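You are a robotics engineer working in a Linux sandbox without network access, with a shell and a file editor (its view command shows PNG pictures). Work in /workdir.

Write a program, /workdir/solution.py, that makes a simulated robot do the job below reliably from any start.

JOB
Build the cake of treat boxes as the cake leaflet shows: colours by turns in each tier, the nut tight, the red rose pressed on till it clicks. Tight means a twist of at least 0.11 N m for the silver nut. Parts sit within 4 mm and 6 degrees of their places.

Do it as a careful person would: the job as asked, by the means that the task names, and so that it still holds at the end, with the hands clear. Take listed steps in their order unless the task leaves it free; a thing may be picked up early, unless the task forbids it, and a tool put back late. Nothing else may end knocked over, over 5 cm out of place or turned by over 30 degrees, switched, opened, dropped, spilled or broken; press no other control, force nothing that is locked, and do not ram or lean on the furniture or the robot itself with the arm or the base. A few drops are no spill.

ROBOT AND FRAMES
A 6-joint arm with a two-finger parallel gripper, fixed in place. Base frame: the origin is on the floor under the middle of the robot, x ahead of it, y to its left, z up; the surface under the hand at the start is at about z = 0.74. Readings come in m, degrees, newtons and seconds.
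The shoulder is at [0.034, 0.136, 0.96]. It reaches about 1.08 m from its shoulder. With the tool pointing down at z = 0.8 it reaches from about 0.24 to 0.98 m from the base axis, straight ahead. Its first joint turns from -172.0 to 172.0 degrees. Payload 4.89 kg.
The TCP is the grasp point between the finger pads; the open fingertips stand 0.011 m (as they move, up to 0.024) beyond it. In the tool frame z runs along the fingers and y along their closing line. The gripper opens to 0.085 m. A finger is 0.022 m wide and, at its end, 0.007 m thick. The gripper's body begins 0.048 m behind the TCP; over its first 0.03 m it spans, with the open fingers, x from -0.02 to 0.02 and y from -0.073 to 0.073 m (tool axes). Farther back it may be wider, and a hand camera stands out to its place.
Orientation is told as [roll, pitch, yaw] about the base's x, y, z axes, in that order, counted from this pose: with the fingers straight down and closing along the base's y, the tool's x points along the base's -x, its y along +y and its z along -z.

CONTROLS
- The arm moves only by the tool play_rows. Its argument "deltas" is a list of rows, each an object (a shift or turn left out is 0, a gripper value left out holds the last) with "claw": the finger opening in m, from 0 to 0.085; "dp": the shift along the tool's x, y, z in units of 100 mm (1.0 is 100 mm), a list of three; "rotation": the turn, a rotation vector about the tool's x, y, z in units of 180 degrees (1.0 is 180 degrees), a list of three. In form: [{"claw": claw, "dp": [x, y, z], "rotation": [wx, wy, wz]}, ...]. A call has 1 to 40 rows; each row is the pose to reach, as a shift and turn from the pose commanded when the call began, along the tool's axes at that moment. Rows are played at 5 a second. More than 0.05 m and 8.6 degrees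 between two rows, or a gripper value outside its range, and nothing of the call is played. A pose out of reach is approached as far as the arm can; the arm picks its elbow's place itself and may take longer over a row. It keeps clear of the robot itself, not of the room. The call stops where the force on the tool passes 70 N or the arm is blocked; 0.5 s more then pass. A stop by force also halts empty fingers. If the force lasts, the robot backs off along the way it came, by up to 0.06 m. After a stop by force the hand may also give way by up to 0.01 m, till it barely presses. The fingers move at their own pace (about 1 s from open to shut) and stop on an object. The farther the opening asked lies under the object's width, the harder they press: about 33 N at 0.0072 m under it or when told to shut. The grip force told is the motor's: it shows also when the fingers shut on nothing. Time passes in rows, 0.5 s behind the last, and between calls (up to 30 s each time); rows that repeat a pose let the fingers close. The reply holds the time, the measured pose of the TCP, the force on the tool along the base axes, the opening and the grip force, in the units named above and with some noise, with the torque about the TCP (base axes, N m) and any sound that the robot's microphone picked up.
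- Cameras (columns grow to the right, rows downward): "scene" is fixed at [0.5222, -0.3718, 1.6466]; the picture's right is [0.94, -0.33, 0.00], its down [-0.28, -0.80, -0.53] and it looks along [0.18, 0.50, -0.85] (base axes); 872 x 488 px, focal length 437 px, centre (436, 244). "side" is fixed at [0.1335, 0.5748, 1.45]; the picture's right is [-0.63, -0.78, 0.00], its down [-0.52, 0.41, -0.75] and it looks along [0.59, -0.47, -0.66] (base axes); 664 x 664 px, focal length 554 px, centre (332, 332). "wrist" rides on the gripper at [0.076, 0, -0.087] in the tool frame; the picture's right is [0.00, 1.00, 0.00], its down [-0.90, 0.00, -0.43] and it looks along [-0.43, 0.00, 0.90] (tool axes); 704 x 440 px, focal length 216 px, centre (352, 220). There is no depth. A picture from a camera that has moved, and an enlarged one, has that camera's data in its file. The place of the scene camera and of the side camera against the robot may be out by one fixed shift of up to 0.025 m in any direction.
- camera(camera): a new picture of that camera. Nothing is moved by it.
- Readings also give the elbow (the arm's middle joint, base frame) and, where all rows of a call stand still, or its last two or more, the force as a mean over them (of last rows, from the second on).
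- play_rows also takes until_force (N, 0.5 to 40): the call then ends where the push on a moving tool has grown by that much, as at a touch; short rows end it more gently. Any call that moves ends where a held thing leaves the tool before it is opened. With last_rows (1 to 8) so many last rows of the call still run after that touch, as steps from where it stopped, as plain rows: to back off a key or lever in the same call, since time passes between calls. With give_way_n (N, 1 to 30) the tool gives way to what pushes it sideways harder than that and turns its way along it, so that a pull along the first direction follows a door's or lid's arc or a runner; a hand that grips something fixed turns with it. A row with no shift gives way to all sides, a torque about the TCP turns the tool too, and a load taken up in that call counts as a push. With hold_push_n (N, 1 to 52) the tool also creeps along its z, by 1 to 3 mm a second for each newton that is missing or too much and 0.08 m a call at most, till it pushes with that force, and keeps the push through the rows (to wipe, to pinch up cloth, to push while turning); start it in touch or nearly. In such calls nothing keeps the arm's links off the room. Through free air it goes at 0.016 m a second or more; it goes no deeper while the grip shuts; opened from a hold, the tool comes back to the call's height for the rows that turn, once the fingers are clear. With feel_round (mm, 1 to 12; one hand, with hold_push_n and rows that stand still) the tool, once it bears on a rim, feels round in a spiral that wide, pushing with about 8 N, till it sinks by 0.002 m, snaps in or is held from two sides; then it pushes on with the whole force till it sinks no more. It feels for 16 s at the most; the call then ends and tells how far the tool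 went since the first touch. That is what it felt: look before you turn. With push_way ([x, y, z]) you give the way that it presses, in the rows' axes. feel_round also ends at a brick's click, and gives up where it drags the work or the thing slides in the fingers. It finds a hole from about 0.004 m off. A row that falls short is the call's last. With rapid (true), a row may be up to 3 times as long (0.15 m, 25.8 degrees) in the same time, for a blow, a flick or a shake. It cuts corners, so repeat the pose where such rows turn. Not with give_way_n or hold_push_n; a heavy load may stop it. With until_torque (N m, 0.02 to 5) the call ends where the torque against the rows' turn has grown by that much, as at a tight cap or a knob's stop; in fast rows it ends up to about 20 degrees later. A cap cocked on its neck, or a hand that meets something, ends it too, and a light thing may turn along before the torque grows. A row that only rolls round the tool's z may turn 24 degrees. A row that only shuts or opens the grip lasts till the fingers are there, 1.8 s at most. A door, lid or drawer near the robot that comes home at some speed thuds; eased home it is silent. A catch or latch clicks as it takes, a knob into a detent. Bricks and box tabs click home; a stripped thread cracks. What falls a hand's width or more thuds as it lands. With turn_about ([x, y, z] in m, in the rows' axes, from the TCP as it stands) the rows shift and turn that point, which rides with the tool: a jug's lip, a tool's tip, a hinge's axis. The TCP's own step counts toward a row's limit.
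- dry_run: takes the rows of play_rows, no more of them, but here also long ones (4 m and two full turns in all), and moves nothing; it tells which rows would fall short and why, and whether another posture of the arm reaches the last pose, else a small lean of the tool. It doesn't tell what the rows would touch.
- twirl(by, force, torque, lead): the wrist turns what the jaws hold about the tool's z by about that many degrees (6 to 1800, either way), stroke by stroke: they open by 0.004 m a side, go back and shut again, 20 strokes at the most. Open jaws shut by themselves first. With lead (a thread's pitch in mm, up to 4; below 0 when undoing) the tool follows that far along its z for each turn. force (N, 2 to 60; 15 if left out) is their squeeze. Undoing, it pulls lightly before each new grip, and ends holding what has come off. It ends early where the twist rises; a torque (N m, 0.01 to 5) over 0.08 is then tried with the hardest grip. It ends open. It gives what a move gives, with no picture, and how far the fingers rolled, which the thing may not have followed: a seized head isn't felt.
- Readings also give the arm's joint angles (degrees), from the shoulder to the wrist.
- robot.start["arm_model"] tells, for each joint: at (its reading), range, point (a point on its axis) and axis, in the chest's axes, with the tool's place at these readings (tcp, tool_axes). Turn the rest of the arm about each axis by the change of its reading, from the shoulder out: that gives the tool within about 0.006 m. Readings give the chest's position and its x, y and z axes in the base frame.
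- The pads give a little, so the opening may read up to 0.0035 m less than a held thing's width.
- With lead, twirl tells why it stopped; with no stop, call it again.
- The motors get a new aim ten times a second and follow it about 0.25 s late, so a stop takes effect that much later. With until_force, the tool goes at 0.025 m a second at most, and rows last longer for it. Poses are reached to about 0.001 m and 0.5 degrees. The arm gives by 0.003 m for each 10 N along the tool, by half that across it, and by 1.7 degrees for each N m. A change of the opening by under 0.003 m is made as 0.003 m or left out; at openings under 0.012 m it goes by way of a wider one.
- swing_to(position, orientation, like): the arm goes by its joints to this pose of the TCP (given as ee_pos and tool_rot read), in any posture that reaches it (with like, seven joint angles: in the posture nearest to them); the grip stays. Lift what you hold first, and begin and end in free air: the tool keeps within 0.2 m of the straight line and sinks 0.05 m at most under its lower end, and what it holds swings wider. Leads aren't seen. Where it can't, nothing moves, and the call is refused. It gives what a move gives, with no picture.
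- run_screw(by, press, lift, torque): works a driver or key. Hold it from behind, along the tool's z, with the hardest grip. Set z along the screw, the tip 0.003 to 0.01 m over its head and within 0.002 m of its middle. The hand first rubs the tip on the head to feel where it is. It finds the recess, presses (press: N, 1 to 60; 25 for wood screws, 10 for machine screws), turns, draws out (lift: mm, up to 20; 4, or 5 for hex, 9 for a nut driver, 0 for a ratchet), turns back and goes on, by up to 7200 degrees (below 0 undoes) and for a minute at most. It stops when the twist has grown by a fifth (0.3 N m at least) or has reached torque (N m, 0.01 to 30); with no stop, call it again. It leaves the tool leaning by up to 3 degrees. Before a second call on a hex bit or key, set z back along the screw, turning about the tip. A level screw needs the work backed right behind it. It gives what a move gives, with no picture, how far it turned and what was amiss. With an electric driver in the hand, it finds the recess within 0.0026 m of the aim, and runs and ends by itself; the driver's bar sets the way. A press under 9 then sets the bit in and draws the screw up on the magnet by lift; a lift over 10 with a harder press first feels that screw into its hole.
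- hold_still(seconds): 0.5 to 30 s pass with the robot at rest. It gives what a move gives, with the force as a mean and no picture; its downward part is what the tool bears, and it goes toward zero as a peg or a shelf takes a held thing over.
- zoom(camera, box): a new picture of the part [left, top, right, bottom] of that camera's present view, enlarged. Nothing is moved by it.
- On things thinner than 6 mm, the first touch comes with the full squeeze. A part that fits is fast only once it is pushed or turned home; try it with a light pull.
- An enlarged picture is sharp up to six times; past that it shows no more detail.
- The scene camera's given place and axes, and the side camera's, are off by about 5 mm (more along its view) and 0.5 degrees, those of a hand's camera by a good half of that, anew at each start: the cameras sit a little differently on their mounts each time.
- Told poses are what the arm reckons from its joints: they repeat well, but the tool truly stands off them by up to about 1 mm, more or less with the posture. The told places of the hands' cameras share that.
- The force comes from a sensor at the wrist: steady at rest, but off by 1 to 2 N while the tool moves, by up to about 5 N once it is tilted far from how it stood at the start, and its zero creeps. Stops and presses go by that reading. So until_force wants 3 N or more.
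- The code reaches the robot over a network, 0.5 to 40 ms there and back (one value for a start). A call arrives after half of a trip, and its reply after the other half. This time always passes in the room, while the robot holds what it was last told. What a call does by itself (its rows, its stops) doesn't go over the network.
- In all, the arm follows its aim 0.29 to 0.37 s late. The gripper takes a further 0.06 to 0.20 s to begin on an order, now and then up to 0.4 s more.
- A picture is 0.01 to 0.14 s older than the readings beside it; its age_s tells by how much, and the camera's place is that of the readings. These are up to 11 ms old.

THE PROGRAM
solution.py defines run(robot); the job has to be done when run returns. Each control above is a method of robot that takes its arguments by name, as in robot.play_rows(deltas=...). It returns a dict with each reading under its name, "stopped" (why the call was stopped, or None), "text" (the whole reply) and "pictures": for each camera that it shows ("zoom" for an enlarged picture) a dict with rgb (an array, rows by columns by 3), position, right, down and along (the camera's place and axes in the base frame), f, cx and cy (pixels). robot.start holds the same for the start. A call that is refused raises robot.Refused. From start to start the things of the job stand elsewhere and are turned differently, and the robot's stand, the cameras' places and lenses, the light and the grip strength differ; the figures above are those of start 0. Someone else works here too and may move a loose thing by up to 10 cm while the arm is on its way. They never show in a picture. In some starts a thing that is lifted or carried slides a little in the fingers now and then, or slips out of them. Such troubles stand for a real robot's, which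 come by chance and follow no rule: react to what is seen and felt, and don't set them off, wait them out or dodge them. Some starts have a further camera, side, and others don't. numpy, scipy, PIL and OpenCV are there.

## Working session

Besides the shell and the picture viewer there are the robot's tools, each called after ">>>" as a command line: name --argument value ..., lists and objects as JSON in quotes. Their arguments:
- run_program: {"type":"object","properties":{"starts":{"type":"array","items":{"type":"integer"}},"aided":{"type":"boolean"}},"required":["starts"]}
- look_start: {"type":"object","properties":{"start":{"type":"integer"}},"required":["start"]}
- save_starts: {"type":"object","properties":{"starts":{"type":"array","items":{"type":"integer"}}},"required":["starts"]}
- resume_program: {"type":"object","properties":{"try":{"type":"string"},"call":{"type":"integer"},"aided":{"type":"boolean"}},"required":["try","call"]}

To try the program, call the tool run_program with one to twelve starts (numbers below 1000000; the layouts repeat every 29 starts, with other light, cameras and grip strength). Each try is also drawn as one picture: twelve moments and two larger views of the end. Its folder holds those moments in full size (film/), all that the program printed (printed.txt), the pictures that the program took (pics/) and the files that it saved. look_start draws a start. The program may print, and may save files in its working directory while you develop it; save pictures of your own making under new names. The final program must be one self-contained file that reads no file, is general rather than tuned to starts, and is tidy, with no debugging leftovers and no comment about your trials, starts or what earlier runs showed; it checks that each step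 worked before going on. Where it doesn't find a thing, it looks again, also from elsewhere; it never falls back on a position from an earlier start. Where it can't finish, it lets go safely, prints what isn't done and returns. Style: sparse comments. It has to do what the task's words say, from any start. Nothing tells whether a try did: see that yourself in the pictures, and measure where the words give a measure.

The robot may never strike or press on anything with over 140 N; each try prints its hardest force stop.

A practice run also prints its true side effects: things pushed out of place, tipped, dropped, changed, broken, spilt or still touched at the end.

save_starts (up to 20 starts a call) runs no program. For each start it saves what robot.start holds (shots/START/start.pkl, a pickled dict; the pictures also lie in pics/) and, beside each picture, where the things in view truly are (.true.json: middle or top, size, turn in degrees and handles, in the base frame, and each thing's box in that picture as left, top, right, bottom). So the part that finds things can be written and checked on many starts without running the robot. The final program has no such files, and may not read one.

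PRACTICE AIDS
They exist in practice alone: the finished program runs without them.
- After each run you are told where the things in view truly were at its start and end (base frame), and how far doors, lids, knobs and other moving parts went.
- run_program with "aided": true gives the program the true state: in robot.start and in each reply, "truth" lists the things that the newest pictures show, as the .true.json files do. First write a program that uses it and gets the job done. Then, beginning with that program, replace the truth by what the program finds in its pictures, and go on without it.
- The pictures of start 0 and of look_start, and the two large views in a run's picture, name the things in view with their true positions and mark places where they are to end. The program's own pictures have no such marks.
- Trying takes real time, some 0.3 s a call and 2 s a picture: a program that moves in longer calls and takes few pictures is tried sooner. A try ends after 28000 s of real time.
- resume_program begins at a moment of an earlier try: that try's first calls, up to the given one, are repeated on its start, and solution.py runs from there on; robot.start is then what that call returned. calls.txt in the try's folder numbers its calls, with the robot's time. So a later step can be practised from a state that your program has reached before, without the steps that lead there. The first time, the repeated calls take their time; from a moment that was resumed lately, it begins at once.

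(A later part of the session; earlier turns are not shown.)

```bash
cd /workdir && cat dev/p2_vis.py dev/p3_arm.py
```

```text
# ---------------------------------------------------------------- seeing

MOUNT = frame([76.3 * MM, 0.15 * MM, -86.8 * MM], rot(90 * DEG * Z) @ rot(-25.5 * DEG * X))  # camera in the tool frame
CELL = 1 * MM  # a pixel of a plan
BINS = 8  # edge directions in a plan


def fingertip(opening):
    """How far the fingertips stand beyond the TCP."""
    return np.interp(opening, [0, 0.018, 0.03, 0.05, 0.07, 0.085], [0.024, 0.0243, 0.0235, 0.0212, 0.0163, 0.0111])


def hand_boxes(opening):
    """The fingers and the palm as ranges of x, y and z in the tool frame."""
    tip, y = fingertip(opening), opening / 2
    finger = [((-0.011, 0.011), (y, y + 0.007), (tip - 0.038, tip)),
              ((-0.011, 0.011), (y + 0.005, y + 0.014), (tip - 0.04, tip - 0.013)),
              ((-0.018, 0.018), (y, y + 0.03), (-0.08, tip - 0.04))]
    palm = ((-0.02, 0.02), (-0.07, 0.07), (-0.08, -0.045))
    return finger + [(x, (-far, -near), z) for x, (near, far), z in finger] + [palm]


@functools.cache
def hand_points(millimetres):
    """Points on the surface of the hand and its camera at this opening."""
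    body, camera = ((-0.04, 0.04), (-0.04, 0.04), (-0.29, -0.078)), ((0.04, 0.095), (-0.025, 0.025), (-0.125, -0.072))
    points = []
    for box in np.array(hand_boxes(millimetres * MM) + [body, camera]):
        step = 4 * MM if box[2, 1] > 0 else 10 * MM
        cloud = np.array(list(itertools.product(*[np.linspace(a, b, 2 + int((b - a) / step)) for a, b in box])))
        points.append(cloud[((cloud == box[:, 0]) | (cloud == box[:, 1])).any(1)])
    return np.vstack(points)


def chroma(logs):
    return logs[..., [0, 2]] - logs[..., 1:2]


def likeness(colour, tints):
    """How well these chroma values, counted from the mat's, suit a colour: 0 to 1."""
    low, high = np.array(COLOURS[colour], np.float32).reshape(2, 2).T
    off = np.maximum(np.maximum(low - tints, tints - high), 0)
    return np.exp(-0.5 * (off ** 2).sum(-1) / 0.035 ** 2)


def sample(image, uv):
    uv = uv.astype(np.float32)
    return cv2.remap(image, uv[..., 0], uv[..., 1], cv2.INTER_LINEAR)


class Lens:
    """What is known of the hand camera: its error on the mount and the colour in which it shows the mat."""

    def __init__(self):
        self.error = np.eye(4)
        self.mat = np.zeros(2, np.float32)


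class View:
    """A picture of the hand camera."""

    def __init__(self, picture, opening, lens):
        self.lens, self.f = lens, picture["f"]
        self.centre = np.array([picture["cx"], picture["cy"]]) - 0.5
        axes = np.array([picture["right"], picture["down"], picture["along"]]).T
        self.tool = frame(picture["position"], rot(rotvec(axes))) @ inv(MOUNT)
        self.logs = np.log(cv2.GaussianBlur(np.asarray(picture["rgb"], np.float32), (0, 0), 0.8) + 8)
        self.clear = np.zeros(self.logs.shape[:2], np.float32)
        self.clear[4:-4, 4:-4] = 1
        for box in hand_boxes(opening):
            corners = apply(self.tool, np.array(list(itertools.product(*box))))
            hull = cv2.convexHull(self.project(corners).clip(-9999, 9999).astype(np.int32))
            cv2.fillConvexPoly(self.clear, hull, 0)
            cv2.polylines(self.clear, [hull], True, 0, 1 + int(self.f / 60))

    @property
    def camera(self):
        return self.tool @ self.lens.error @ MOUNT

    @property
    def eye(self):
        return self.camera[:3, 3]

    def pixels(self, points):
        return points[..., :2] / np.maximum(points[..., 2:], 1e-3) * self.f + self.centre

    def project(self, points):
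        return self.pixels(apply(inv(self.camera), points))

    def on_level(self, uv, z):
        rays = np.c_[(uv - self.centre) / self.f, np.ones(len(uv))] @ self.camera[:3, :3].T
        return self.eye + rays * (z - self.eye[2]) / np.minimum(rays[:, 2:], -0.05)

    def shows(self, points, others=()):
        shown = sample(self.clear, self.project(points)[None])[0] > 0.99
        for other in others:
            back = inv(other.pose)
            shown &= ~other.kind.hides(apply(back, points), apply(back, self.eye))
        return shown

    def masked(self):
        """The same view, showing only where the mat is."""
        other = copy.copy(self)
        other.logs = np.dstack([4.8 - likeness("mat", cv2.GaussianBlur(chroma(self.logs), (0, 0), 1) - self.lens.mat)] * 3)
        return other

    def crossings(self, uv, normals, reach):
        """The picture's edges along these normals: offsets in pixels and strengths from 0 to 1."""
        steps = np.arange(-reach - 2, reach + 3)
        line = uv[:, None] + normals[:, None] * steps[:, None]
        tangents = (normals[:, ::-1] * [1, -1])[:, None]
        profile = sum(sample(self.logs, line + k * tangents) for k in (-1.5, 0, 1.5)) / 3
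        # Halfway between the logarithm and plain brightness, so that blur shifts an edge little.
        slope = norm(profile[:, 2:] - profile[:, :-2], axis=2) * np.exp(0.7 * (profile[:, 1:-1].mean(2) - 4.8))
        before, peak, after = slope[:, :-2], slope[:, 1:-1], slope[:, 2:]
        is_peak = (peak >= before) & (peak > after) & (sample(self.clear, line[:, 2:-2]) > 0.99)
        offsets = steps[2:-2] + is_peak * 0.5 * (before - after) / np.minimum(before - 2 * peak + after, -1e-9)
        return offsets, is_peak * peak ** 2 / (peak ** 2 + 0.07 ** 2)


def seen_edges(kind, pose, view, others=()):
    """The part's edges that a view shows, with their pixels and normals."""
    points, tangents, weights = kind.edges(apply(inv(pose), view.eye))
    if len(points):
        shown = view.shows(apply(pose, points), others)
        points, tangents, weights = points[shown], tangents[shown], weights[shown]
    uv = view.project(apply(pose, points))
    run = view.project(apply(pose, points + 1e-4 * tangents)) - uv
    return points, weights, uv, run[:, ::-1] * [1, -1] / (norm(run, axis=1, keepdims=True) + 1e-12)


def solve(kind, views, state, spread, reach, others=()):
    """Fits the numbers x for which state(x), a part's pose and the camera's error, lays its edges on the pictures'.

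    spread is the doubt in each number beforehand, reach how far off an edge may lie.
    """
    x = np.zeros(len(spread))
    for blur in (reach, max(reach / 3, 0.5 * MM), 0.4 * MM):
        pose, error = state(x)
        nudged = [state(x + 1e-5 * e) for e in np.eye(len(x))]
        rows = []
        for view in views:
            view.lens.error = error
            points, weights, uv, normals = seen_edges(kind, pose, view, others)
            if len(points) < 8:
                continue
            pixel = norm(apply(pose, kind.middle) - view.eye) / view.f
            moved = np.array([view.pixels(apply(inv(view.tool @ e @ MOUNT) @ T, points)) for T, e in nudged])
            slopes = ((moved - uv) * normals).sum(2).T * pixel / 1e-5
            offsets, strengths = view.crossings(uv, normals, int(np.ceil(2.2 * blur / pixel)) + 2)
            trust = weights / max(weights.sum(), 40) / (0.06 * MM + 0.1 * pixel) ** 2
            rows.append((slopes, offsets * pixel, strengths, trust, pixel))
        change = np.zeros(len(x))
        for width in blur * 0.8 ** np.arange(6):
            lhs, rhs = np.diag(spread ** -2.0), -x / spread ** 2
            for slopes, offsets, strengths, trust, pixel in rows:
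                near = strengths * np.exp(-0.5 * ((offsets - (slopes @ change)[:, None]) / max(width, 0.8 * pixel)) ** 2)
                total = near.sum(1) + 1e-9
                weighted = slopes.T * trust * total / (total + 0.2)
                lhs, rhs = lhs + weighted @ slopes, rhs + weighted @ ((near * offsets).sum(1) / total)
            change = np.linalg.solve(lhs, rhs)
        x = x + change
    pose, error = state(x)
    for view in views:
        view.lens.error = error
    return pose


def fit(kind, pose, views, shift=3 * MM, rise=2 * MM, lean=5 * DEG, spin=10 * DEG, reach=2 * MM, others=()):
    """The pose near this one that suits the views best."""
    middle = apply(pose, kind.middle)
    error = views[0].lens.error

    def state(x):
        return frame(middle + x[:3], rot(x[3:])) @ shifted(pose, -middle), error

    return solve(kind, views, state, np.array([shift, shift, rise, lean, lean, spin]), reach, others)


def agreement(kind, pose, views, others=()):
    """How far the views bear out the part's edges and its colours at this pose, each from 0 to 1."""
    edges, weight, colours = 0.0, 0.0, {}
    for view in views:
        points, weights, uv, normals = seen_edges(kind, pose, view, others)
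        if len(points) < 8:
            continue
        pixel = norm(apply(pose, kind.middle) - view.eye) / view.f
        slack = max(0.9, (0.8 if kind is ROSE else 0.45) * MM / pixel)
        offsets, strengths = view.crossings(uv, normals, int(2 * slack) + 2)
        edges += weights @ (np.sqrt(strengths) * np.exp(-0.5 * (offsets / slack) ** 4)).max(1)
        weight += weights.sum()
        for colour, spots in kind.colours(apply(inv(pose), view.eye)).items():
            spots = apply(pose, spots)
            tints = chroma(sample(view.logs, view.project(spots)[None])[0]) - view.lens.mat
            colours.setdefault(colour, []).extend(likeness(colour, tints)[view.shows(spots, others)])
    means = [np.mean(values) for values in colours.values() if len(values)]
    return edges / max(weight, 15), np.prod(np.add(means, 0.02)) ** (1 / len(means)) if means else 0.0


class Plan:
    """A view redrawn as seen from straight above, for trying many poses at once."""

    def __init__(self, view, low, high, level):
        self.view, self.low, self.level = view, np.asarray(low), level
        x, y = np.meshgrid(*[np.arange(a, b, CELL) for a, b in zip(low, high)], indexing="ij")
        uv = view.project(np.dstack([x, y, np.full_like(x, level)]))
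        shrink = CELL * view.f / norm(np.r_[np.add(low, high) / 2, level] - view.eye)
        logs = sample(cv2.GaussianBlur(view.logs, (0, 0), max(0.3, 0.45 * shrink)), uv)
        self.clear = cv2.erode((sample(view.clear, uv) > 0.99).astype(np.float32), np.ones((3, 3)), borderValue=0)
        self.tints = chroma(logs) - view.lens.mat
        bright = cv2.GaussianBlur(logs[..., 1], (0, 0), 1.5)
        paler = np.clip((bright - cv2.morphologyEx(bright, cv2.MORPH_OPEN, np.ones((55, 55)))) / 0.12 - 1, 0, 1)
        self.maps = {"green": likeness("green", self.tints) * paler * self.clear}
        dx, dy = np.gradient(logs, axis=(0, 1))
        slopes = [norm(dx * np.cos(a) + dy * np.sin(a), axis=2) for a in np.arange(BINS) * np.pi / BINS]
        edges = []
        for k in range(BINS):
            clean = np.maximum(slopes[k] - 1.2 * slopes[k - BINS // 2], 0).astype(np.float32)
            edges.append(cv2.GaussianBlur(clean ** 2 / (clean ** 2 + 0.04 ** 2) * self.clear, (0, 0), 0.9))
        self.edges = np.array(edges)

    def colour(self, name):
        if name not in self.maps:
            self.maps[name] = likeness(name, self.tints) * self.clear
        return self.maps[name]

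    def discount(self, things):
        """Blanks the colours that these known parts account for."""
        for thing in things:
            for name, solid in itertools.product(thing.kind.patches, thing.kind.solids):
                index = self.index(np.zeros((1, 2)), apply(thing.pose, solid.corners))[0]
                outline = cv2.convexHull(np.c_[np.divmod(index, self.clear.shape[1])[::-1]].astype(np.int32))
                cv2.fillConvexPoly(self.colour(name), outline, 0)

    def index(self, places, points):
        """The flat pixel indices of these points when they are shifted to each of the places."""
        eye = self.view.eye
        scale = ((eye[2] - self.level) / (eye[2] - points[:, 2]) / CELL).astype(np.float32)
        rest = ((eye[:2] - self.low) / CELL + points[:, :2] * scale[:, None] + 0.5).astype(np.float32)
        places = (places - eye[:2]).astype(np.float32)
        i, j = [(places[:, k, None] * scale + rest[:, k]).astype(np.int32).clip(0, self.clear.shape[k] - 1) for k in (0, 1)]
        return i * self.clear.shape[1] + j

    def propose(self, kind, places, rests, most):
        """The likeliest poses of a part with its middle over one of the places, lying as one of rests does."""
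        level = (apply(rests[0], kind.middle)[2] + apply(rests[0], kind.corners)[:, 2].max()) / 2
        for name, size in zip(kind.colours(apply(inv(rests[0]), 100 * Z)), (1, int(2 * kind.radius / CELL))):
            near = cv2.dilate(cv2.blur(self.colour(name), (7, 7)), np.ones((size + 12, size + 12)))
            places = places[near.ravel()[self.index(places, level * Z[None])[:, 0]] > 0.3]
        if not len(places):
            return []
        rests = [shifted(rest, -apply(rest, kind.middle) * [1, 1, 0]) for rest in rests]
        scores = np.zeros((len(rests), len(places)), np.float32)
        for score, rest in zip(scores, rests):
            eye = apply(inv(rest), 100 * Z)
            suits = [self.colour(name).ravel()[self.index(places, apply(rest, spots))].mean(1) + 0.02
                     for name, spots in kind.colours(eye).items()]
            suits = np.prod(suits, 0) ** (1 / max(len(suits), 1)) * np.ones(len(places))
            hopeful = suits > 0.35
            points, tangents, weights = kind.edges(eye)
            run = tangents @ rest[:3, :3].T
            bins = np.round((np.arctan2(run[:, 1], run[:, 0]) + np.pi / 2) / np.pi * BINS).astype(int) % BINS
            found = self.edges.ravel()[self.index(places[hopeful], apply(rest, points)) + bins * self.clear.size]
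            score[hopeful] = suits[hopeful] * (found @ weights) / weights.sum()
        proposals = []
        while len(proposals) < most and scores.max() > 0.12:
            k, n = np.unravel_index(scores.argmax(), scores.shape)
            proposals.append(Thing(kind, shifted(rests[k], [*places[n], 0]), scores[k, n]))
            scores[:, norm(places - places[n], axis=1) < 0.012 + 0.3 * kind.radius] = 0
        return proposals


def grid(low, high, step=2 * MM):
    return np.dstack(np.meshgrid(*[np.arange(a, b, step) for a, b in zip(low, high)])).reshape(-1, 2)


def resting(kind, level, tipped, step=None):
    """The poses of a part that is tipped so and rests on this level, at every turn about the vertical."""
    step = step or (7.5 * DEG if kind.orbit or tipped[2, 2] ** 2 < 0.99 else 2 * np.pi)
    at = (level - (kind.corners @ tipped[2]).min()) * Z
    return [frame(at, rot(a * Z) @ tipped) for a in np.arange(0, 2 * np.pi - step / 2, step)]


def usual_rests(kind, level):
    """A part's poses standing and lying, in groups."""
    if kind.orbit:
        sides = [rot(swing(-normal)).T for normal in (*kind.solids[0].normals[[0, -4]], X)]
    else:
        sides = [rot(90 * DEG * Y)] * (kind in (COLUMN, ROSE))
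    return [resting(kind, level, tipped) for tipped in [np.eye(3), *sides]]


def odd_rests(kind, level):
    """A part's poses at every tilt, in groups."""
    groups = []
    for lean in np.arange(0, 91 if kind in (COLUMN, NUT) else 181, 22.5 if kind.orbit else 15) * DEG:
        count = max(1, round(14 * np.sin(lean))) if kind.orbit else 1
        groups += [resting(kind, level, rot(lean * flat(2 * np.pi * k / count)))[::2] for k in range(count)]
    return groups


def overlap(thing, others):
    """Whether the part would fill room that one of the others takes up."""
    inner = np.vstack([solid.corners.mean(0) + 0.6 * (solid.corners[::5] - solid.corners.mean(0)) for solid in thing.kind.solids])
    inner = apply(thing.pose, inner)
    return any(other.distance(inner).min() < 0 for other in others if apart(other.pose, thing.pose) < 0.16)


def exposure(thing, views, others):
    """The share of the part that the others leave uncovered in the view that shows it best."""
    points = apply(thing.pose, thing.kind.surface[::4])
    return max(view.shows(points, others).mean() for view in views)


def search(kind, plans, places, groups, known, most, views=None, guesses=()):
    """The parts of this kind that the plans show over these places, the surest first."""
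    views = views or [plan.view for plan in plans]
    proposals = [thing for plan, rests in itertools.product(plans, groups) for thing in plan.propose(kind, places, rests, most)]
    proposals = (thing.pose for thing in sorted(proposals, key=lambda thing: -thing.score) if not overlap(thing, known))
    candidates = []
    for pose in [*guesses, *itertools.islice(proposals, 60)]:
        others = [other for other in known if apart(other.pose, pose) < 0.2]
        for lean, rise, reach in ((0.01 * DEG, 0.3 * MM, 1.5 * MM), (12 * DEG, 5 * MM, 4 * MM), (12 * DEG, 5 * MM, 2 * MM)):
            pose = fit(kind, pose, views, rise=rise, lean=lean, reach=reach, others=others)
            thing = Thing(kind, pose, np.prod(agreement(kind, pose, views, others)) - 0.2 * lean)
            thing.score *= min(1, exposure(thing, views, others) / 0.6)
            candidates.append(thing)
            if thing.score > 0.9:
                break
    found = []
    for thing in sorted(candidates, key=lambda thing: -thing.score):
        if not overlap(thing, known + found):
            found.append(thing)
    return found


def calibrate(pose, views, rise):
    """Finds the camera's error on its mount, and the large plate's pose, from views of the plate from several sides."""
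    spread = np.array([5 * MM, 5 * MM, rise] + [5 * MM] * 3 + [0.3 * DEG] * 3)
    for kind, seen, reach in ((OUTLINE, [view.masked() for view in views], 8 * MM), (STAND, views, 1 * MM)):
        camera = views[0].lens.error @ MOUNT
        pose = solve(kind, seen, lambda x: (shifted(pose, x[:3]), camera @ frame(x[3:6], rot(x[6:])) @ inv(MOUNT)),
                     spread, reach)
    return pose


# ---------------------------------------------------------------- moving

DOWN = np.diag([-1.0, 1.0, -1.0])


def hand(heading=0.0, lean=0.0):
    """The tool's axes with the camera looking toward heading and the fingers leaning that way."""
    return rot(heading * Z) @ rot(-lean * Y) @ DOWN


def heading_of(T):
    return yaw(frame(R=T[:3, :3] @ DOWN))


class Trouble(Exception):
    """A step did not go as planned."""


class Arm:
    def __init__(self, robot):
        self.robot, self.lens = robot, Lens()
        self.biases = [np.zeros(6)]  # the hand camera's account of the tool's pose less the readings'
        self.read(robot.start)
        model = robot.start["arm_model"]
        joints = np.array(model["point"]) + robot.start["chest position"]
        across = np.array(model["axis"][1])
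        links = np.diff(joints[[1, 3, 4]], axis=0)
        self.base = np.r_[joints[0, :2], joints[1, 2]]
        self.span = norm(links - np.outer(links @ across, across), axis=1).sum()
        self.offset = (joints[5] - self.base) @ across
        self.wrist = norm(np.cross(joints[6] - joints[5], self.pose[:3, 2]))
        self.length = (self.pose[:3, 3] - joints[5]) @ self.pose[:3, 2]

    def read(self, reply):
        self.told = frame(reply["ee_pos"], Rotation.from_euler("xyz", reply["tool_rot"], degrees=True).as_matrix() @ DOWN)
        bias = np.median(self.biases[-15:], 0)
        self.pose = frame(self.told[:3, 3] + bias[:3], rot(bias[3:]) @ self.told[:3, :3])
        self.opening = reply["width"]
        self.force = np.array(reply["contact_force"])
        self.heard = str(reply.get("heard", ""))
        return reply.get("stopped")

    def bearing(self, T):
        """The first joint's angle at this pose of the tool."""
        to = T[:3, 3] - self.length * T[:3, 2] - self.base
        return np.arctan2(to[1], to[0]) - np.arcsin(np.clip(self.offset / max(norm(to[:2]), 1e-6), -1, 1))

    def reaches(self, T, spare=0.012, roll=158 * DEG):
        """Whether the arm gets there elbow up, within the wrist's range and with the wrist well above the table."""
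        across = flat(self.bearing(T) + np.pi / 2)
        axis = np.cross(across, T[:3, 2])
        if norm(axis) < 0.35:
            return False
        axis /= norm(axis)
        joint = T[:3, 3] - self.length * T[:3, 2] + self.wrist * axis
        to = joint - self.base
        within = 0.22 < norm(to - (to @ across) * across) < self.span - spare
        return within and axis @ T[:3, 0] >= np.cos(roll) and joint[2] > 0.87

    def angles(self, T):
        """The tool's lean as a rotation vector, and its heading within the wrist's range."""
        bearing = self.bearing(T)
        return swing(-T[:3, 2]), bearing + wrap(heading_of(T) - bearing)

    def path(self, goals, step, start=None):
        poses = [self.pose if start is None else start]
        for goal in goals:
            start = poses[-1]
            (lean0, heading0), (lean1, heading1) = self.angles(start), self.angles(goal)
            tipping, turning = norm(lean1 - lean0), abs(heading1 - heading0)
            turn = np.hypot(tipping, turning) + 0.5 * min(tipping, turning)
            count = int(np.ceil(max(norm(goal[:3, 3] - start[:3, 3]) / step, turn / (7.5 * DEG), 1)))
            for t in np.arange(1, count + 1) / count:
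                R = rot(lean0 + t * (lean1 - lean0)) @ hand(heading0 + t * (heading1 - heading0))
                poses.append(frame(start[:3, 3] + t * (goal[:3, 3] - start[:3, 3]), R))
        return poses[1:]

    def play(self, poses, claw=None, **options):
        """Plays the poses in as many calls as they need; tells why the arm stopped, if it did."""
        while poses:
            rows = []
            for relative in inv(self.pose) @ np.array(poses[:40]):
                turn = rotvec(relative[:3, :3]) / np.pi
                if norm(turn) > 0.94:
                    break
                rows.append({"dp": (relative[:3, 3] * 10).tolist(), "rotation": turn.tolist()})
            if claw is not None:
                rows[0]["claw"] = float(claw)
            stopped = self.read(self.robot.play_rows(deltas=rows, **options))
            if stopped:
                return stopped
            poses, claw = poses[len(rows):], None

    def go(self, *goals, claw=None, step=0.04):
        """Moves through free air by way of the goals."""
        stopped = self.play(self.path(goals + goals[-1:], step), claw)
        if stopped:
            raise Trouble(f"the arm was stopped: {stopped}")

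    def feel(self, *goals, step=4 * MM, force=4):
        """Moves slowly by way of the goals; tells whether it got there without touching anything."""
        return not self.play(self.path(goals, step), until_force=force)

    def grip(self, opening):
        self.read(self.robot.play_rows(deltas=[{"claw": float(opening)}]))

    def look(self, points=None, margin=6 * MM):
        """A picture of the hand camera, enlarged to frame these points if there are any."""
        if points is None:
            picture = self.robot.camera(camera="wrist")["pictures"]["wrist"]
        else:
            whole = self.robot.start["pictures"]["wrist"]
            extent = np.array(whole["rgb"].shape[1::-1], float)
            at = apply(inv(self.pose @ self.lens.error @ MOUNT), np.atleast_2d(points))
            scale = whole["f"] / np.maximum(at[:, 2:], 0.03)
            low = ((at[:, :2] - margin) * scale + extent / 2).min(0).clip(0, extent)
            high = ((at[:, :2] + margin) * scale + extent / 2).max(0).clip(0, extent)
            half = extent / 2 * np.clip(((high - low) / extent).max(), 1 / 6, 1)
            centre = np.clip((low + high) / 2, half, extent - half)
            box = [int(v) for v in np.r_[centre - half, centre + half]]
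            picture = self.robot.zoom(camera="wrist", box=box)["pictures"]["zoom"]
        view = View(picture, self.opening, self.lens)
        self.biases.append(np.r_[view.tool[:3, 3] - self.told[:3, 3], rotvec(view.tool[:3, :3] @ self.told[:3, :3].T)])
        self.pose = view.tool
        return view

    def vantage(self, point, distance, heading=0.0, lean=0.0, ahead=0.0):
        """A pose whose camera sees the point from this distance, that angle ahead of the tool's axis."""
        outward = flat(self.bearing(frame(point, DOWN)) + np.pi / 2)
        for extra, turn in itertools.product(np.arange(0, 50, 5) * DEG, (0, 25 * DEG, -25 * DEG)):
            R = rot(-extra * outward) @ hand(heading + turn, lean)
            T = frame(point - R @ (MOUNT[:3, 3] + distance * np.array([-np.sin(ahead), 0, np.cos(ahead)])), R)
            if self.reaches(T, 0.02):
                return T
        raise Trouble("a place to look from is out of reach")
```

```bash
cd /workdir && cat dev/p4_bench.py dev/hook.py dev/stress.py
```

```text
# ---------------------------------------------------------------- the bench

MAT_HEIGHT, MAT_THICKNESS = 0.75, 10 * MM
PARTS = (PLATE, PINK, BLUE, CREAM, GREEN, ROSE, COLUMN, NUT)  # the plainest to see come first
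SEATED = 2.8 * MM  # the most that a part's corner may be off its place
UPPER_FLOOR = FLOOR + COLUMN.height + SMALL_FLOOR
NUT_SEAT = FLOOR + COLUMN.height + PLATE.height

Place = collections.namedtuple("Place", "kind height angle", defaults=[0.0])
COLUMN_PLACE, PLATE_PLACE = Place(COLUMN, FLOOR), Place(PLATE, FLOOR + COLUMN.height)
NUT_PLACE, ROSE_PLACE = Place(NUT, NUT_SEAT + 6 * MM), Place(ROSE, ROD_TOP - 7 * MM)  # where they first come to rest
LOWER_TIER = [Place((PINK, BLUE)[k % 2], FLOOR, (45 + 45 * k) * DEG) for k in range(8)]
UPPER_TIER = [Place((GREEN, CREAM)[k % 2], UPPER_FLOOR, (30 + 60 * k) * DEG) for k in range(6)]


def mat_colour(view):
    """The chroma of the largest greenish area in a view."""
    tints = cv2.GaussianBlur(chroma(view.logs), (0, 0), 1)
    greenish = (view.clear > 0) & (view.logs[..., 1] > 4) & (tints[..., 0] < -0.05)
    count, labels, stats, _ = cv2.connectedComponentsWithStats(cv2.erode(greenish.astype(np.uint8), np.ones((3, 3))))
    return np.median(tints[labels == 1 + stats[1:, cv2.CC_STAT_AREA].argmax()], 0) if count > 1 else view.lens.mat


def mat_corners(views, stand):
    x, y = [stand[k, 3] + np.arange(-reach, reach, 2 * MM) for k, reach in enumerate((0.35, 0.55))]
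    points = np.dstack([*np.meshgrid(x, y, indexing="ij"), np.full((len(x), len(y)), stand[2, 3])])
    mat = np.zeros(points.shape[:2], bool)
    for view in views:
        uv = view.project(points)
        mat |= (likeness("mat", chroma(sample(view.logs, uv)) - view.lens.mat) > 0.5) & (sample(view.clear, uv) > 0.99)
    x, y = x[mat.sum(1) > 0.4 * mat.sum(1).max()], y[mat.sum(0) > 0.4 * mat.sum(0).max()]
    return np.array([x[0], y[0]]) - MM, np.array([x[-1], y[-1]]) + MM


class Bench:
    """What stands where: the mat, the cake so far and the loose parts."""

    def __init__(self, stand, low, high):
        self.stand, self.low, self.high, self.level = Thing(STAND, stand), low, high, stand[2, 3]
        self.built, self.loose, self.doubtful = {}, [], []
        batten = Kind("batten", [block((low[0], high[0]), (-0.01, 0.01), (-0.01, 0.015))], {})
        leaflet = Kind("leaflet", [block((0, 0.2), (-0.22, 0.22), (-0.1, 0))], {})
        self.leaflet = Thing(leaflet, frame([high[0], stand[1, 3], self.level - 0.015], rot(-50 * DEG * Y)))
        self.fixed = [self.leaflet] + [Thing(batten, frame([0, y, self.level])) for y in (low[1] - 0.01, high[1] + 0.01)]

    def things(self, but=None):
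        return [thing for thing in [self.stand, *self.built.values(), *self.loose] if thing is not but]

    def on_mat(self, points, margin=0.0):
        return ((points[..., :2] > self.low + margin) & (points[..., :2] < self.high - margin)).all(-1)

    def ground(self, points, margin=0.0):
        return self.level - MAT_THICKNESS * ~self.on_mat(points, margin)

    def settled(self, thing):
        """The part's pose, raised if it would be sunk in the ground."""
        return shifted(thing.pose, max((self.ground(thing.corners, 8 * MM) - thing.corners[:, 2]).max(), 0) * Z)

    def clearance(self, points, but=None, enough=0.012):
        """How far these points stay from everything; below zero where they come too near the ground."""
        if (points[:, 2] - self.ground(points)).min() < 0.8 * MM:
            return -1.0
        gap = enough
        for thing in self.things(but) + self.fixed:
            near = points[norm(points - thing.middle, axis=1) < thing.kind.radius + gap]
            if len(near):
                gap = min(gap, thing.distance(near).min())
        return gap

    def pose(self, place, rise=0.0, out=0.0):
        """The pose of a part in its place in the cake, or that far above and outside it."""
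        radius = place.kind.orbit + out if place.kind.orbit else 0.0
        plate = self.built[PLATE_PLACE] if place in UPPER_TIER else self.stand
        at = np.r_[plate.pose[:2, 3], self.level + place.height + rise] + radius * flat(place.angle)
        return frame(at, rot(place.angle * Z))

    def misfit(self, place, pose):
        """How far the farthest corner of a part at this pose is from where it belongs."""
        goal = self.pose(place)
        if not place.kind.orbit:
            goal = goal @ frame(R=rot(yaw(pose) * Z))
        off = (apply(pose, place.kind.corners) - apply(goal, place.kind.corners)) * [1, 1, 0.7]  # heights are less sure
        return norm(off, axis=1).max()

    def stand_shift(self, views, held=()):
        """How far the views show the large plate to be from where it was; None if they don't show it there."""
        pose, others = self.stand.pose, [*self.built.values(), *held]
        stages = ((OUTLINE, [view.masked() for view in views], 6 * MM), (STAND, views, 1 * MM))
        for kind, seen, reach in stages:
            pose = fit(kind, pose, seen, shift=reach, rise=0.001 * MM, lean=1e-6, reach=reach, others=others)
        edges = np.mean([agreement(kind, pose, seen, others)[0] for kind, seen, _ in stages])
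        note("stand", (pose - self.stand.pose)[:2, 3] / MM, round(edges, 2))
        return (pose - self.stand.pose)[:3, 3] * [1, 1, 0] if edges > 0.3 else None

    def move_cake(self, by):
        for thing in [self.stand, *self.built.values()]:
            thing.pose = shifted(thing.pose, by)

    def missing(self, kind):
        return kind.count - sum(thing.kind is kind for thing in self.things())

    def strays(self):
        """The loose parts that lie on the cake."""
        return [thing for thing in self.loose if norm((thing.corners - self.stand.pose[:3, 3])[:, :2], axis=1).min() < 0.08]

    def berths(self, places, rise):
        """Those of the places where a part could rest this far above the mat, on the ground or on other things."""
        points = np.c_[places, np.full(len(places), self.level + rise + 6 * MM)]
        gap = np.full(len(places), np.inf)
        for thing in self.things() + [self.leaflet]:
            near = norm(points - thing.middle, axis=1) < thing.kind.radius + 0.02
            gap[near] = np.minimum(gap[near], thing.distance(points[near]))
        return places[(gap > 0) & ((gap < 0.02) | (rise <= 0)) & (self.leaflet.distance(points) > 0.02 * (rise > 0))]

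    def adopt(self, found, least):
        """Lists the surest of these as loose parts, as far as any are missing."""
        found.sort(key=lambda thing: -thing.score)
        for thing in found:
            if thing.score > least and self.missing(thing.kind) > 0 and not overlap(thing, self.things()):
                self.loose.append(thing)

    def take_stock(self, views, dropped=False, around=None):
        """Adds to the loose parts those that the views show: first those that rest flat, then any that have tumbled."""
        low, high = (self.low - [0.11, 0.04], self.high + 0.04) if around is None else (around - 0.11, around + 0.11)
        places, plans, found = grid(low, high), [], {kind: [] for kind in PARTS}
        for view in views:
            middle = view.on_level(np.array(view.clear.shape[::-1])[None] / 2, self.level)[0, :2]
            plans.append(Plan(view, np.maximum(low - 0.04, middle - 0.22), np.minimum(high + 0.04, middle + 0.22),
                              self.level + 0.03))
        passes = [(usual_rests, 0), (odd_rests, -0.005)] + [(odd_rests, rise) for rise in (0.025, 0.05, 0.075, 0.1)] * dropped
        for rests, rise in passes:
            for plan in plans:
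                plan.discount(self.things())
            for kind in PARTS:
                if self.missing(kind) > 0:
                    for thing in search(kind, plans, self.berths(places, rise), rests(kind, self.level + rise),
                                        self.things(), self.missing(kind) + 2):
                        thing.score -= 3 * norm(thing.middle[:2] - thing.middle[:2].clip(self.low - 0.03, self.high))
                        found[kind].append(thing)
                    self.adopt(found[kind], 0.6 if around is None else 0.8)
        self.doubtful = []
        for kind in PARTS:
            self.adopt(found[kind], 0.35)
            self.doubtful += [thing for thing in found[kind] if thing.score > 0.2 and not overlap(thing, self.things())][:3]


import pickle as _pickle, time as _time, traceback as _tb
np.set_printoptions(precision=2, suppress=True, linewidth=200)
Thing.__repr__ = lambda t: "<%s %s yaw %.0f tilt %.0f s %.2f>" % (t.kind.name, (t.pose[:3, 3] / MM).round(1), yaw(t.pose) / DEG, tilt(t.pose) / DEG, t.score)
_snaps = []
_spy = None
def note(*a):
    print("[%d %.0fs]" % (len(_spy._log) - 1, _spy._clock), *a)
def snap(view, things):
    _snaps.append((_spy._last_pic, view.lens.error.copy(), [(t.kind.name, t.pose.copy()) for t in things]))
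class _Spy:
    def __init__(s, robot):
        s._r = robot; s.start = robot.start; s.Refused = robot.Refused; s._log = [("start", {}, s._pack(robot.start))]; s._clock = 0; s._last_pic = 0
    def _pack(s, r):
        r = dict(r)
        if "pictures" in r:
            r["pictures"] = {k: {a: (cv2.imencode(".png", b)[1] if a == "rgb" else b) for a, b in v.items()} for k, v in r["pictures"].items() if k in ("wrist", "zoom")}
        return r
    def __getattr__(s, name):
        fn = getattr(s._r, name)
        def call(**kw):
            r = fn(**kw); s._log.append((name, kw, s._pack(r))); s._clock = r.get("clock", s._clock)
            if r.get("pictures"): s._last_pic = len(s._log) - 1
            if r.get("stopped") and "as much as was asked" not in r["stopped"]: note("STOPPED", name, r["stopped"], r.get("ee_pos"), r.get("width"))
            if r.get("heard"): note("SOUND", r["heard"])
            return r
        return call
_run = run
def run(robot):
    global _spy
    import sys; sys.stdout = open("out.txt", "w", buffering=1)
    _spy = _Spy(robot); t = _time.process_time()
    try:
        _run(_spy)
    except BaseException:
        print(_tb.format_exc())
    finally:
        note("end, cpu %.0f" % (_time.process_time() - t))
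        _pickle.dump(_spy._log, open("log.pkl", "wb")); _pickle.dump(_snaps, open("snaps.pkl", "wb"))


# ---- development only: lets parts fall on purpose, and measures the rose after the click
_move, _fetch, _press, _init = Baker.move, Baker.fetch, Baker.press_rose, Baker.__init__
def _i(s, robot):
    _init(s, robot)
    s.rng = np.random.default_rng(int(robot.start["pictures"]["wrist"]["rgb"].sum()) % 100000)
    s.plan = {k: 1 for k in s.rng.choice(len(PARTS), 4, replace=False)}
    s.skip = {k: int(s.rng.integers(PARTS[k].count)) for k in s.plan}
    s.armed = False
def _f(s, kind, goal):
    _fetch(s, kind, goal)
    k = PARTS.index(kind)
    if s.plan.get(k):
        s.skip[k] -= 1
        if s.skip[k] < 0:
            s.plan[k], s.armed = 0, True
def _m(s, goal, claw=None):
    if not s.armed:
        return _move(s, goal, claw)
    s.armed, arm = False, s.arm
    def go(*goals, claw=None):
        poses = arm.path(goals, 0.04)
        arm.play(poses[:max(1, int(len(poses) * s.rng.uniform(0.05, 1.0) + 0.5))])
        note("DROP", Thing(s.held.kind, arm.pose @ s.held.pose), "stand", s.bench.stand.pose[:3, 3] / MM)
        arm.grip(s.held.kind.width + 0.004)
        arm.grip(s.held.kind.width - SQUEEZE)
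        raise Trouble("dropped on purpose")
    arm.go = go
    try:
        _move(s, goal, claw)
    finally:
        del arm.go
def _p(s):
    _press(s)
    arm, bench = s.arm, s.bench
    def measure():
        views = s.follow_cake(); rose = bench.built[ROSE_PLACE]; others = bench.things(rose)
        rose.pose = fit(ROSE, bench.pose(ROSE_PLACE, -3 * MM), views, shift=1 * MM, rise=4 * MM, lean=1 * DEG, reach=3 * MM, others=others)
        note("ROSE", rose, "height %.1f" % ((rose.pose[2, 3] - bench.level) / MM), np.array(agreement(ROSE, rose.pose, views, others)))
        snap(views[-1], [rose] + others)
        return rose
    rose = measure()
    top = frame(rose.pose[:3, 3] + (ROSE.height + fingertip(0.012)) * Z, hand())
    s.move(shifted(top, 0.02 * Z), claw=0.013)
    for force in (4, 20):
        arm.feel(shifted(top, -0.015 * Z), step=0.8 * MM, force=force)
        note("ROSE top", force, (arm.pose[2, 3] - fingertip(arm.opening) - bench.level) / MM, arm.force)
    arm.go(shifted(top, 0.004 * Z))
    arm.feel(shifted(top, -0.015 * Z), step=0.8 * MM, force=4)
    note("ROSE top", 4, (arm.pose[2, 3] - fingertip(arm.opening) - bench.level) / MM, arm.force)
    arm.go(shifted(top, 0.02 * Z))
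    measure()
Baker.__init__, Baker.fetch, Baker.move, Baker.press_rose = _i, _f, _m, _p
```

```bash
cd /workdir && sed -n 1,290p dev/p5_build.py
```

```text
# ---------------------------------------------------------------- building

ROOM = 6 * MM  # between each finger and a part that it is to grip
SQUEEZE = 7.5 * MM
TIGHT, PROOF = 0.15, 0.13  # N m: the nut is tightened to the first, and must then withstand the second
SLIDES = sorted(itertools.product((0, 6, -6, 14, -14, 24, -24), (0, 4, 8), (0, 8, -8)),  # pitch, drop in mm, spin
                key=lambda slide: np.abs(slide) @ [2, 3, 2])


def grasp(kind, turn, lean, past=0.0):
    """The tool's pose in the frame of the part that it holds."""
    height = max(kind.grip, kind.ledge + 2 * MM + 11 * MM * abs(np.sin(lean)))
    return frame(height * Z + past * np.sin(lean) * flat(turn), hand(turn, lean)) @ frame(-fingertip(kind.width) * Z)


def backed(T, kind, gap=0.012):
    """The pose from which the fingers go straight in to grip at T."""
    return T @ frame(-(kind.height - kind.grip + gap) * Z)


class Baker:
    def __init__(self, robot):
        self.robot, self.arm = robot, Arm(robot)
        self.bench = None
        self.held = None  # its pose is in the tool frame
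        self.nudges = itertools.cycle(((0, 0), (-0.04, 0.05), (0.02, -0.05), (-0.07, -0.03)))

    # Finding things

    def find_stand(self):
        low, high = np.array([0.3, -0.5]), np.array([1.05, 0.6])
        level = self.bench.level if self.bench else MAT_HEIGHT
        for x, y in ((0.68, 0.05), (0.58, 0.05), (0.7, 0.3), (0.7, -0.2)):
            self.move(frame([x, y, 1.12], hand()), claw=0.085)
            view = self.arm.look()
            if not self.bench:
                view.lens.mat = mat_colour(view)
            plan = Plan(view, low, high, level + RIM)
            for found in plan.propose(OUTLINE, grid(low, high, 3 * MM), [frame(level * Z)], 1):
                if found.score > 0.46:
                    return found.pose
        raise Trouble("the large plate is not to be seen")

    def view_mat(self, stand):
        views, nudge = [], next(self.nudges)
        for dx, dy in ((-0.13, 0), (-0.13, 0.26), (0.06, 0.26), (0.06, 0), (0.06, -0.26), (-0.13, -0.26)):
            point = stand[:3, 3] + [dx + nudge[0], dy + nudge[1], 0.01]
            self.move(self.arm.vantage(point, 0.36, ahead=8 * DEG), claw=0.085)
            views.append(self.arm.look(point, 0.185))
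        return views

    def view_cake(self, stand):
        views = []
        for heading in (-80 * DEG, 80 * DEG):
            self.move(self.arm.vantage(stand[:3, 3] + 0.06 * Z, 0.26, heading, 15 * DEG, 15 * DEG), claw=0.085)
            views.append(self.arm.look(Thing(STAND, stand).corners, 0.015))
        return views

    def follow_cake(self):
        """Views the cake from two sides, and looks round for it if it is not where it was."""
        bench = self.bench
        for _ in range(2):
            views = self.view_cake(bench.stand.pose)
            shift = bench.stand_shift(views)
            if shift is not None:
                bench.move_cake(shift * (norm(shift) > 0.8 * MM))
                return views
            bench.move_cake((self.find_stand() - bench.stand.pose)[:3, 3])
        raise Trouble("the large plate could not be measured")

    def touch_floor(self, stand):
        """The height of the large plate's floor, by a light touch."""
        arm = self.arm
        floor = frame(stand[:3, 3] + [-0.06, 0, FLOOR + fingertip(0.02)], hand())
        arm.go(shifted(floor, 0.15 * Z), claw=0.02)
        arm.go(shifted(floor, 0.02 * Z), shifted(floor, 5 * MM * Z))
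        missed = arm.feel(shifted(floor, -6 * MM * Z), step=0.7 * MM, force=3)
        height = arm.pose[2, 3] - fingertip(arm.opening)
        arm.go(shifted(floor, 0.15 * Z))
        if missed:
            raise Trouble("the large plate is not where it was seen")
        return height

    def survey(self):
        stand = self.find_stand()
        views, close = self.view_mat(stand), self.view_cake(stand)
        stand = calibrate(stand, views + close, 5 * MM)
        if agreement(STAND, stand, close)[0] < 0.6:
            raise Trouble("the large plate could not be measured")
        note("seen", stand[:3, 3] / MM)
        stand[2, 3] = self.touch_floor(stand) - FLOOR
        stand = calibrate(stand, views + close, 0.1 * MM)
        self.bench = Bench(stand, *mat_corners(views, stand))
        self.bench.take_stock(views)
        note("survey", stand[:3, 3] / MM, self.bench.low, self.bench.high, np.array(agreement(STAND, stand, close)), "missing", [(k.name, self.bench.missing(k)) for k in PARTS if self.bench.missing(k)], "odd", [t for t in self.bench.loose if t.score < 0.6 or tilt(t.pose) > 0.05], "doubtful", self.bench.doubtful)

    def check(self, place, views):
        """Looks for a part in its place, and lists it as built or, if it is off, as loose."""
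        bench, kind = self.bench, place.kind
        felt = bench.built.pop(place, None)
        others, found = list(bench.built.values()), []
        for rise, lean, reach, doubt in ((0.6 * MM, 0.3 * DEG, 1.5 * MM, 0), (4 * MM, 8 * DEG, 4 * MM, 0.2 / len(views))):
            pose = fit(kind, bench.pose(place), views, rise=rise, lean=lean, reach=reach, others=others)
            found.append(Thing(kind, pose, np.prod(agreement(kind, pose, views, others)) - doubt))
        thing = max(found, key=lambda thing: thing.score)
        note("check", round(place.angle / DEG), thing, "misfit %.1f" % (bench.misfit(place, thing.pose) / MM))
        snap(views[-1], [thing] + others)
        if thing.score > 0.45 and bench.misfit(place, thing.pose) < SEATED and kind is not ROSE:
            bench.built[place] = thing
        elif felt and not kind.orbit:
            bench.built[place] = felt  # it was felt going down the rod
        else:
            bench.adopt([thing], 0.45)
        return place in bench.built

    def spot(self, thing, views, reach, tumbled=False):
        """Measures a loose part afresh, within reach of where it was; tells how well the last view bears it out."""
        bench, kind, middle = self.bench, thing.kind, thing.middle
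        margin, known = reach + kind.radius + 0.03, bench.things(thing)
        plans = [Plan(view, middle[:2] - margin, middle[:2] + margin, middle[2]) for view in views[-1 - tumbled:]]
        groups = odd_rests(kind, thing.corners[:, 2].min()) if tumbled else usual_rests(kind, bench.level)
        found = search(kind, plans, grid(middle[:2] - reach, middle[:2] + reach), groups, known, 3 - 2 * tumbled, views, [thing.pose])
        score = min(found[0].score, np.prod(agreement(kind, found[0].pose, views[-1:], known))) if found else 0.0
        note("spot", tumbled, "%.2f" % score, found[:2])
        if score > 0.3:
            thing.pose, thing.score = found[0].pose, score
        return score

    def locate(self, thing, heading):
        """Looks at a loose part from near by, and around it if it has gone; gives the views that show it."""
        arm, opening = self.arm, thing.kind.width + 2 * ROOM
        for distance, reach in ((0.2, 0.03), (0.3, 0.12), (0.2, 0.03)):
            self.move(arm.vantage(thing.middle, distance, heading, ahead=8 * DEG), claw=opening)
            views = [arm.look(thing.corners, reach + 0.01)]
            score = self.spot(thing, views, reach)
            if reach > 0.1:
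                continue
            if score > 0.15 and (score < 0.7 or tilt(thing.pose) > 5 * DEG):
                aside = heading - np.copysign(90 * DEG, wrap(heading - arm.bearing(arm.pose)))
                self.move(arm.vantage(thing.middle, distance, aside, 15 * DEG, 8 * DEG))
                views.append(arm.look(thing.corners, reach + 0.01))
                score = self.spot(thing, views, 0.02, tumbled=True)
            if score > 0.5:
                return views
        return None

    def hunt(self, lost):
        """Looks from three sides for a part that has fallen out of the fingers."""
        arm, bench = self.arm, self.bench
        point, views = np.r_[lost.middle[:2], bench.level + 0.03], []
        for heading in (-90 * DEG, 90 * DEG, 0):
            self.move(arm.vantage(point, 0.32, heading, 15 * DEG, 8 * DEG), claw=0.085)
            views.append(arm.look(point, 0.14))
        for thing in bench.loose:
            if apart(thing.pose, lost.pose) < 0.11:
                self.spot(thing, views, 0.02)
        bench.take_stock(views, dropped=True, around=point[:2])
        note("hunt", bench.missing(lost.kind), bench.loose[-1:], bench.doubtful)

    # Moving about

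    def move(self, goal, claw=None):
        """Goes to a pose above the loose parts, round or over the cake."""
        arm, bench = self.arm, self.bench
        if not bench:
            return arm.go(goal, claw=claw)
        points = np.vstack([hand_points(round(opening / MM)) for opening in {arm.opening, claw or arm.opening}])
        if self.held:
            points = np.vstack([points, apply(self.held.pose, self.held.kind.surface)])

        def raised(T, height):
            return shifted(T, max(bench.level + height - apply(T, points)[:, 2].min(), 0) * Z)

        def detours(a, b):
            centre = bench.stand.pose[:3, 3] * [1, 1, 0]
            first, last = [np.arctan2(*(T[:3, 3] - centre)[1::-1]) for T in (a, b)]
            poses = arm.path([b], 0.02, a)
            short = wrap(last - first)
            for way in (short, short - np.sign(short) * 2 * np.pi):
                yield [frame(centre + max(0.1, norm(T[:2, 3] - centre[:2])) * flat(first + way * t) + T[2, 3] * Z, T[:3, :3])
                       for T, t in zip(poses, np.linspace(0, 1, len(poses) + 2)[1:])][1::2]

        def clear(T, ends):
            needed = min(0.006 + 0.15 * min(apart(T, end) for end in ends), 0.012)
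            return arm.reaches(T, 0.002, np.pi) and bench.clearance(apply(T, points), enough=0.013) > needed

        for height in np.arange(0.07, 0.24, 0.015):
            a, b = raised(arm.pose, height), raised(goal, height)
            for via in ([], *detours(a, b)):
                if all(clear(T, (a, b)) for T in arm.path([a, *via, b], 0.015, a)):
                    return arm.go(a, a, *via, b, b, goal, claw=claw)
        raise Trouble("there is no clear way for the arm")

    def room_for(self, T, kind, but=None):
        """The open hand's clearance at this pose and on its ways to and from it."""
        poses = [T, shifted(T, 0.02 * Z), backed(T, kind), shifted(backed(T, kind), 0.04 * Z)]
        if not all(self.arm.reaches(pose) for pose in poses + [shifted(T, 0.075 * Z)]):
            return -1.0
        points = hand_points(round((kind.width + 2 * ROOM) / MM))
        return min(self.bench.clearance(apply(pose, points), but) for pose in poses)

    # Picking up

    def choose_grasp(self, thing, goal):
        """A grasp that takes the part to its goal; failing that, one that takes it to a better spot, if there is any."""
        kind, thing.pose = thing.kind, self.bench.settled(thing)
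        if kind.orbit:
            # The camera makes a box out best from its rounded side.
            direct = [(side + turn, 0, cost + abs(turn) / 10)
                      for side, cost in ((180, 0), (0, 16)) for turn in range(-60, 61, 20)]
        else:
            axis = thing.pose[:3, 2]
            thing.pose = frame(thing.pose[:3, 3], rot(swing(axis)) @ rot(np.arctan2(axis[1], axis[0]) * Z))
            direct = [(a, 25 * (kind is COLUMN), 0) for a in range(0, 360, 15)]
        others = [(a, lean, abs(lean) / 5) for a in range(0, 360, 15) for lean in (0, 15, 25, 35, -25, -45, -60, -75)]
        ends = [np.eye(4)] + [frame(kind.height * Z, rot(np.pi * X))] * (kind is COLUMN)
        for choices in (direct, others):
            options = []
            for (turn, lean, cost), past, end in itertools.product(choices, (6, 3, 0), ends):
                G = grasp(kind, turn * DEG, lean * DEG, past * MM)
                T = thing.pose @ end @ G
                if T[2, 2] < -0.6 and (lean or past == 6):
                    twist = abs(wrap(heading_of(T) - self.arm.bearing(T)))
                    options.append((cost + twist - past / 6 + 8 * (1 + T[2, 2]), end, G))
            best, lowest = None, np.inf
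            for cost, end, G in sorted(options, key=lambda option: option[0]):
                if cost >= lowest:
                    break
                room = self.room_for(thing.pose @ end @ G, kind, thing)
                if choices is direct and kind.orbit and room > 0:
                    room = min(room, self.room_for(goal @ G, kind, thing))
                cost += (0.012 - room) / MM
                if room > 2 * MM and cost < lowest:
                    best, lowest = (end, G), cost
            if best:
                thing.pose = thing.pose @ best[0]
                return best[1], choices is direct
        return None, False

    def pick(self, thing, goal):
        """Picks the part up; tells whether it is then held as its goal needs."""
        arm, bench, kind = self.arm, self.bench, thing.kind
        G, _ = self.choose_grasp(thing, goal)
        views = self.locate(thing, 0.0 if G is None else heading_of(thing.pose @ G))
        if not views:
            bench.loose.remove(thing)
            return False
        G, direct = self.choose_grasp(thing, goal)
        if G is None:
            note("no grasp", thing)
            return False
        before = Thing(kind, thing.pose)
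        self.move(backed(thing.pose @ G, kind))
        views.append(arm.look(thing.corners, 0.01))
        if self.spot(thing, views, 0.004) < 0.45 or norm(thing.middle - before.middle) > 0.005:
            return False
        if not kind.orbit:
            axis = thing.pose[:3, 2] * np.sign(thing.pose[:3, 2] @ before.pose[:3, 2])
            thing.pose = frame(thing.middle, rot(np.cross(before.pose[:3, 2], axis)) @ before.pose[:3, :3]) @ frame(-kind.middle)
        T = bench.settled(thing) @ G
        if not arm.feel(backed(T, kind, 4 * MM), T, T):
            raise Trouble(f"the fingers met something at the {kind.name}")
        arm.grip(kind.width - SQUEEZE)
        note("gripped", direct, arm.opening, arm.force, "lean %.0f" % (np.arccos(-T[2, 2]) / DEG))
        if not self.grips(kind):
            raise Trouble(f"the {kind.name} is not between the fingers")
        bench.loose.remove(thing)
        pose = inv(arm.pose) @ thing.pose
        self.held = Thing(kind, shifted(pose, -apply(pose, kind.grip * Z)[1] * Y))
        if not arm.feel(*[shifted(arm.pose, 0.02 * Z)] * 2, force=10):
            raise Trouble(f"the {kind.name} does not come along")
        self.inspect()
        return direct

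    def grips(self, kind):
        return -4.5 * MM < self.arm.opening - kind.width < 3 * MM

    def inspect(self):
        """Measures how the part sits in the fingers, where it may have slid."""
        arm, kind = self.arm, self.held.kind
        view = arm.look(apply(arm.pose, self.held.corners), 0.01)
        others = [thing for thing in self.bench.things() if apart(thing.pose, arm.pose) < 0.15]
        pads = (fingertip(kind.width) - 6 * MM) * Z
        best, highest = None, 0.0
        expected = apply(view.tool, self.held.corners)
        for pitch, drop, spin in SLIDES:
            guess = view.tool @ frame(pads, rot(pitch * DEG * Y)) @ frame(-pads) @ self.held.pose @ frame(R=rot(spin * DEG * Z))
            pose = fit(kind, shifted(guess, -drop * MM * Z), [view], 1.5 * MM, 1 * MM, 2 * DEG, 5 * DEG, 1.5 * MM, others)
```

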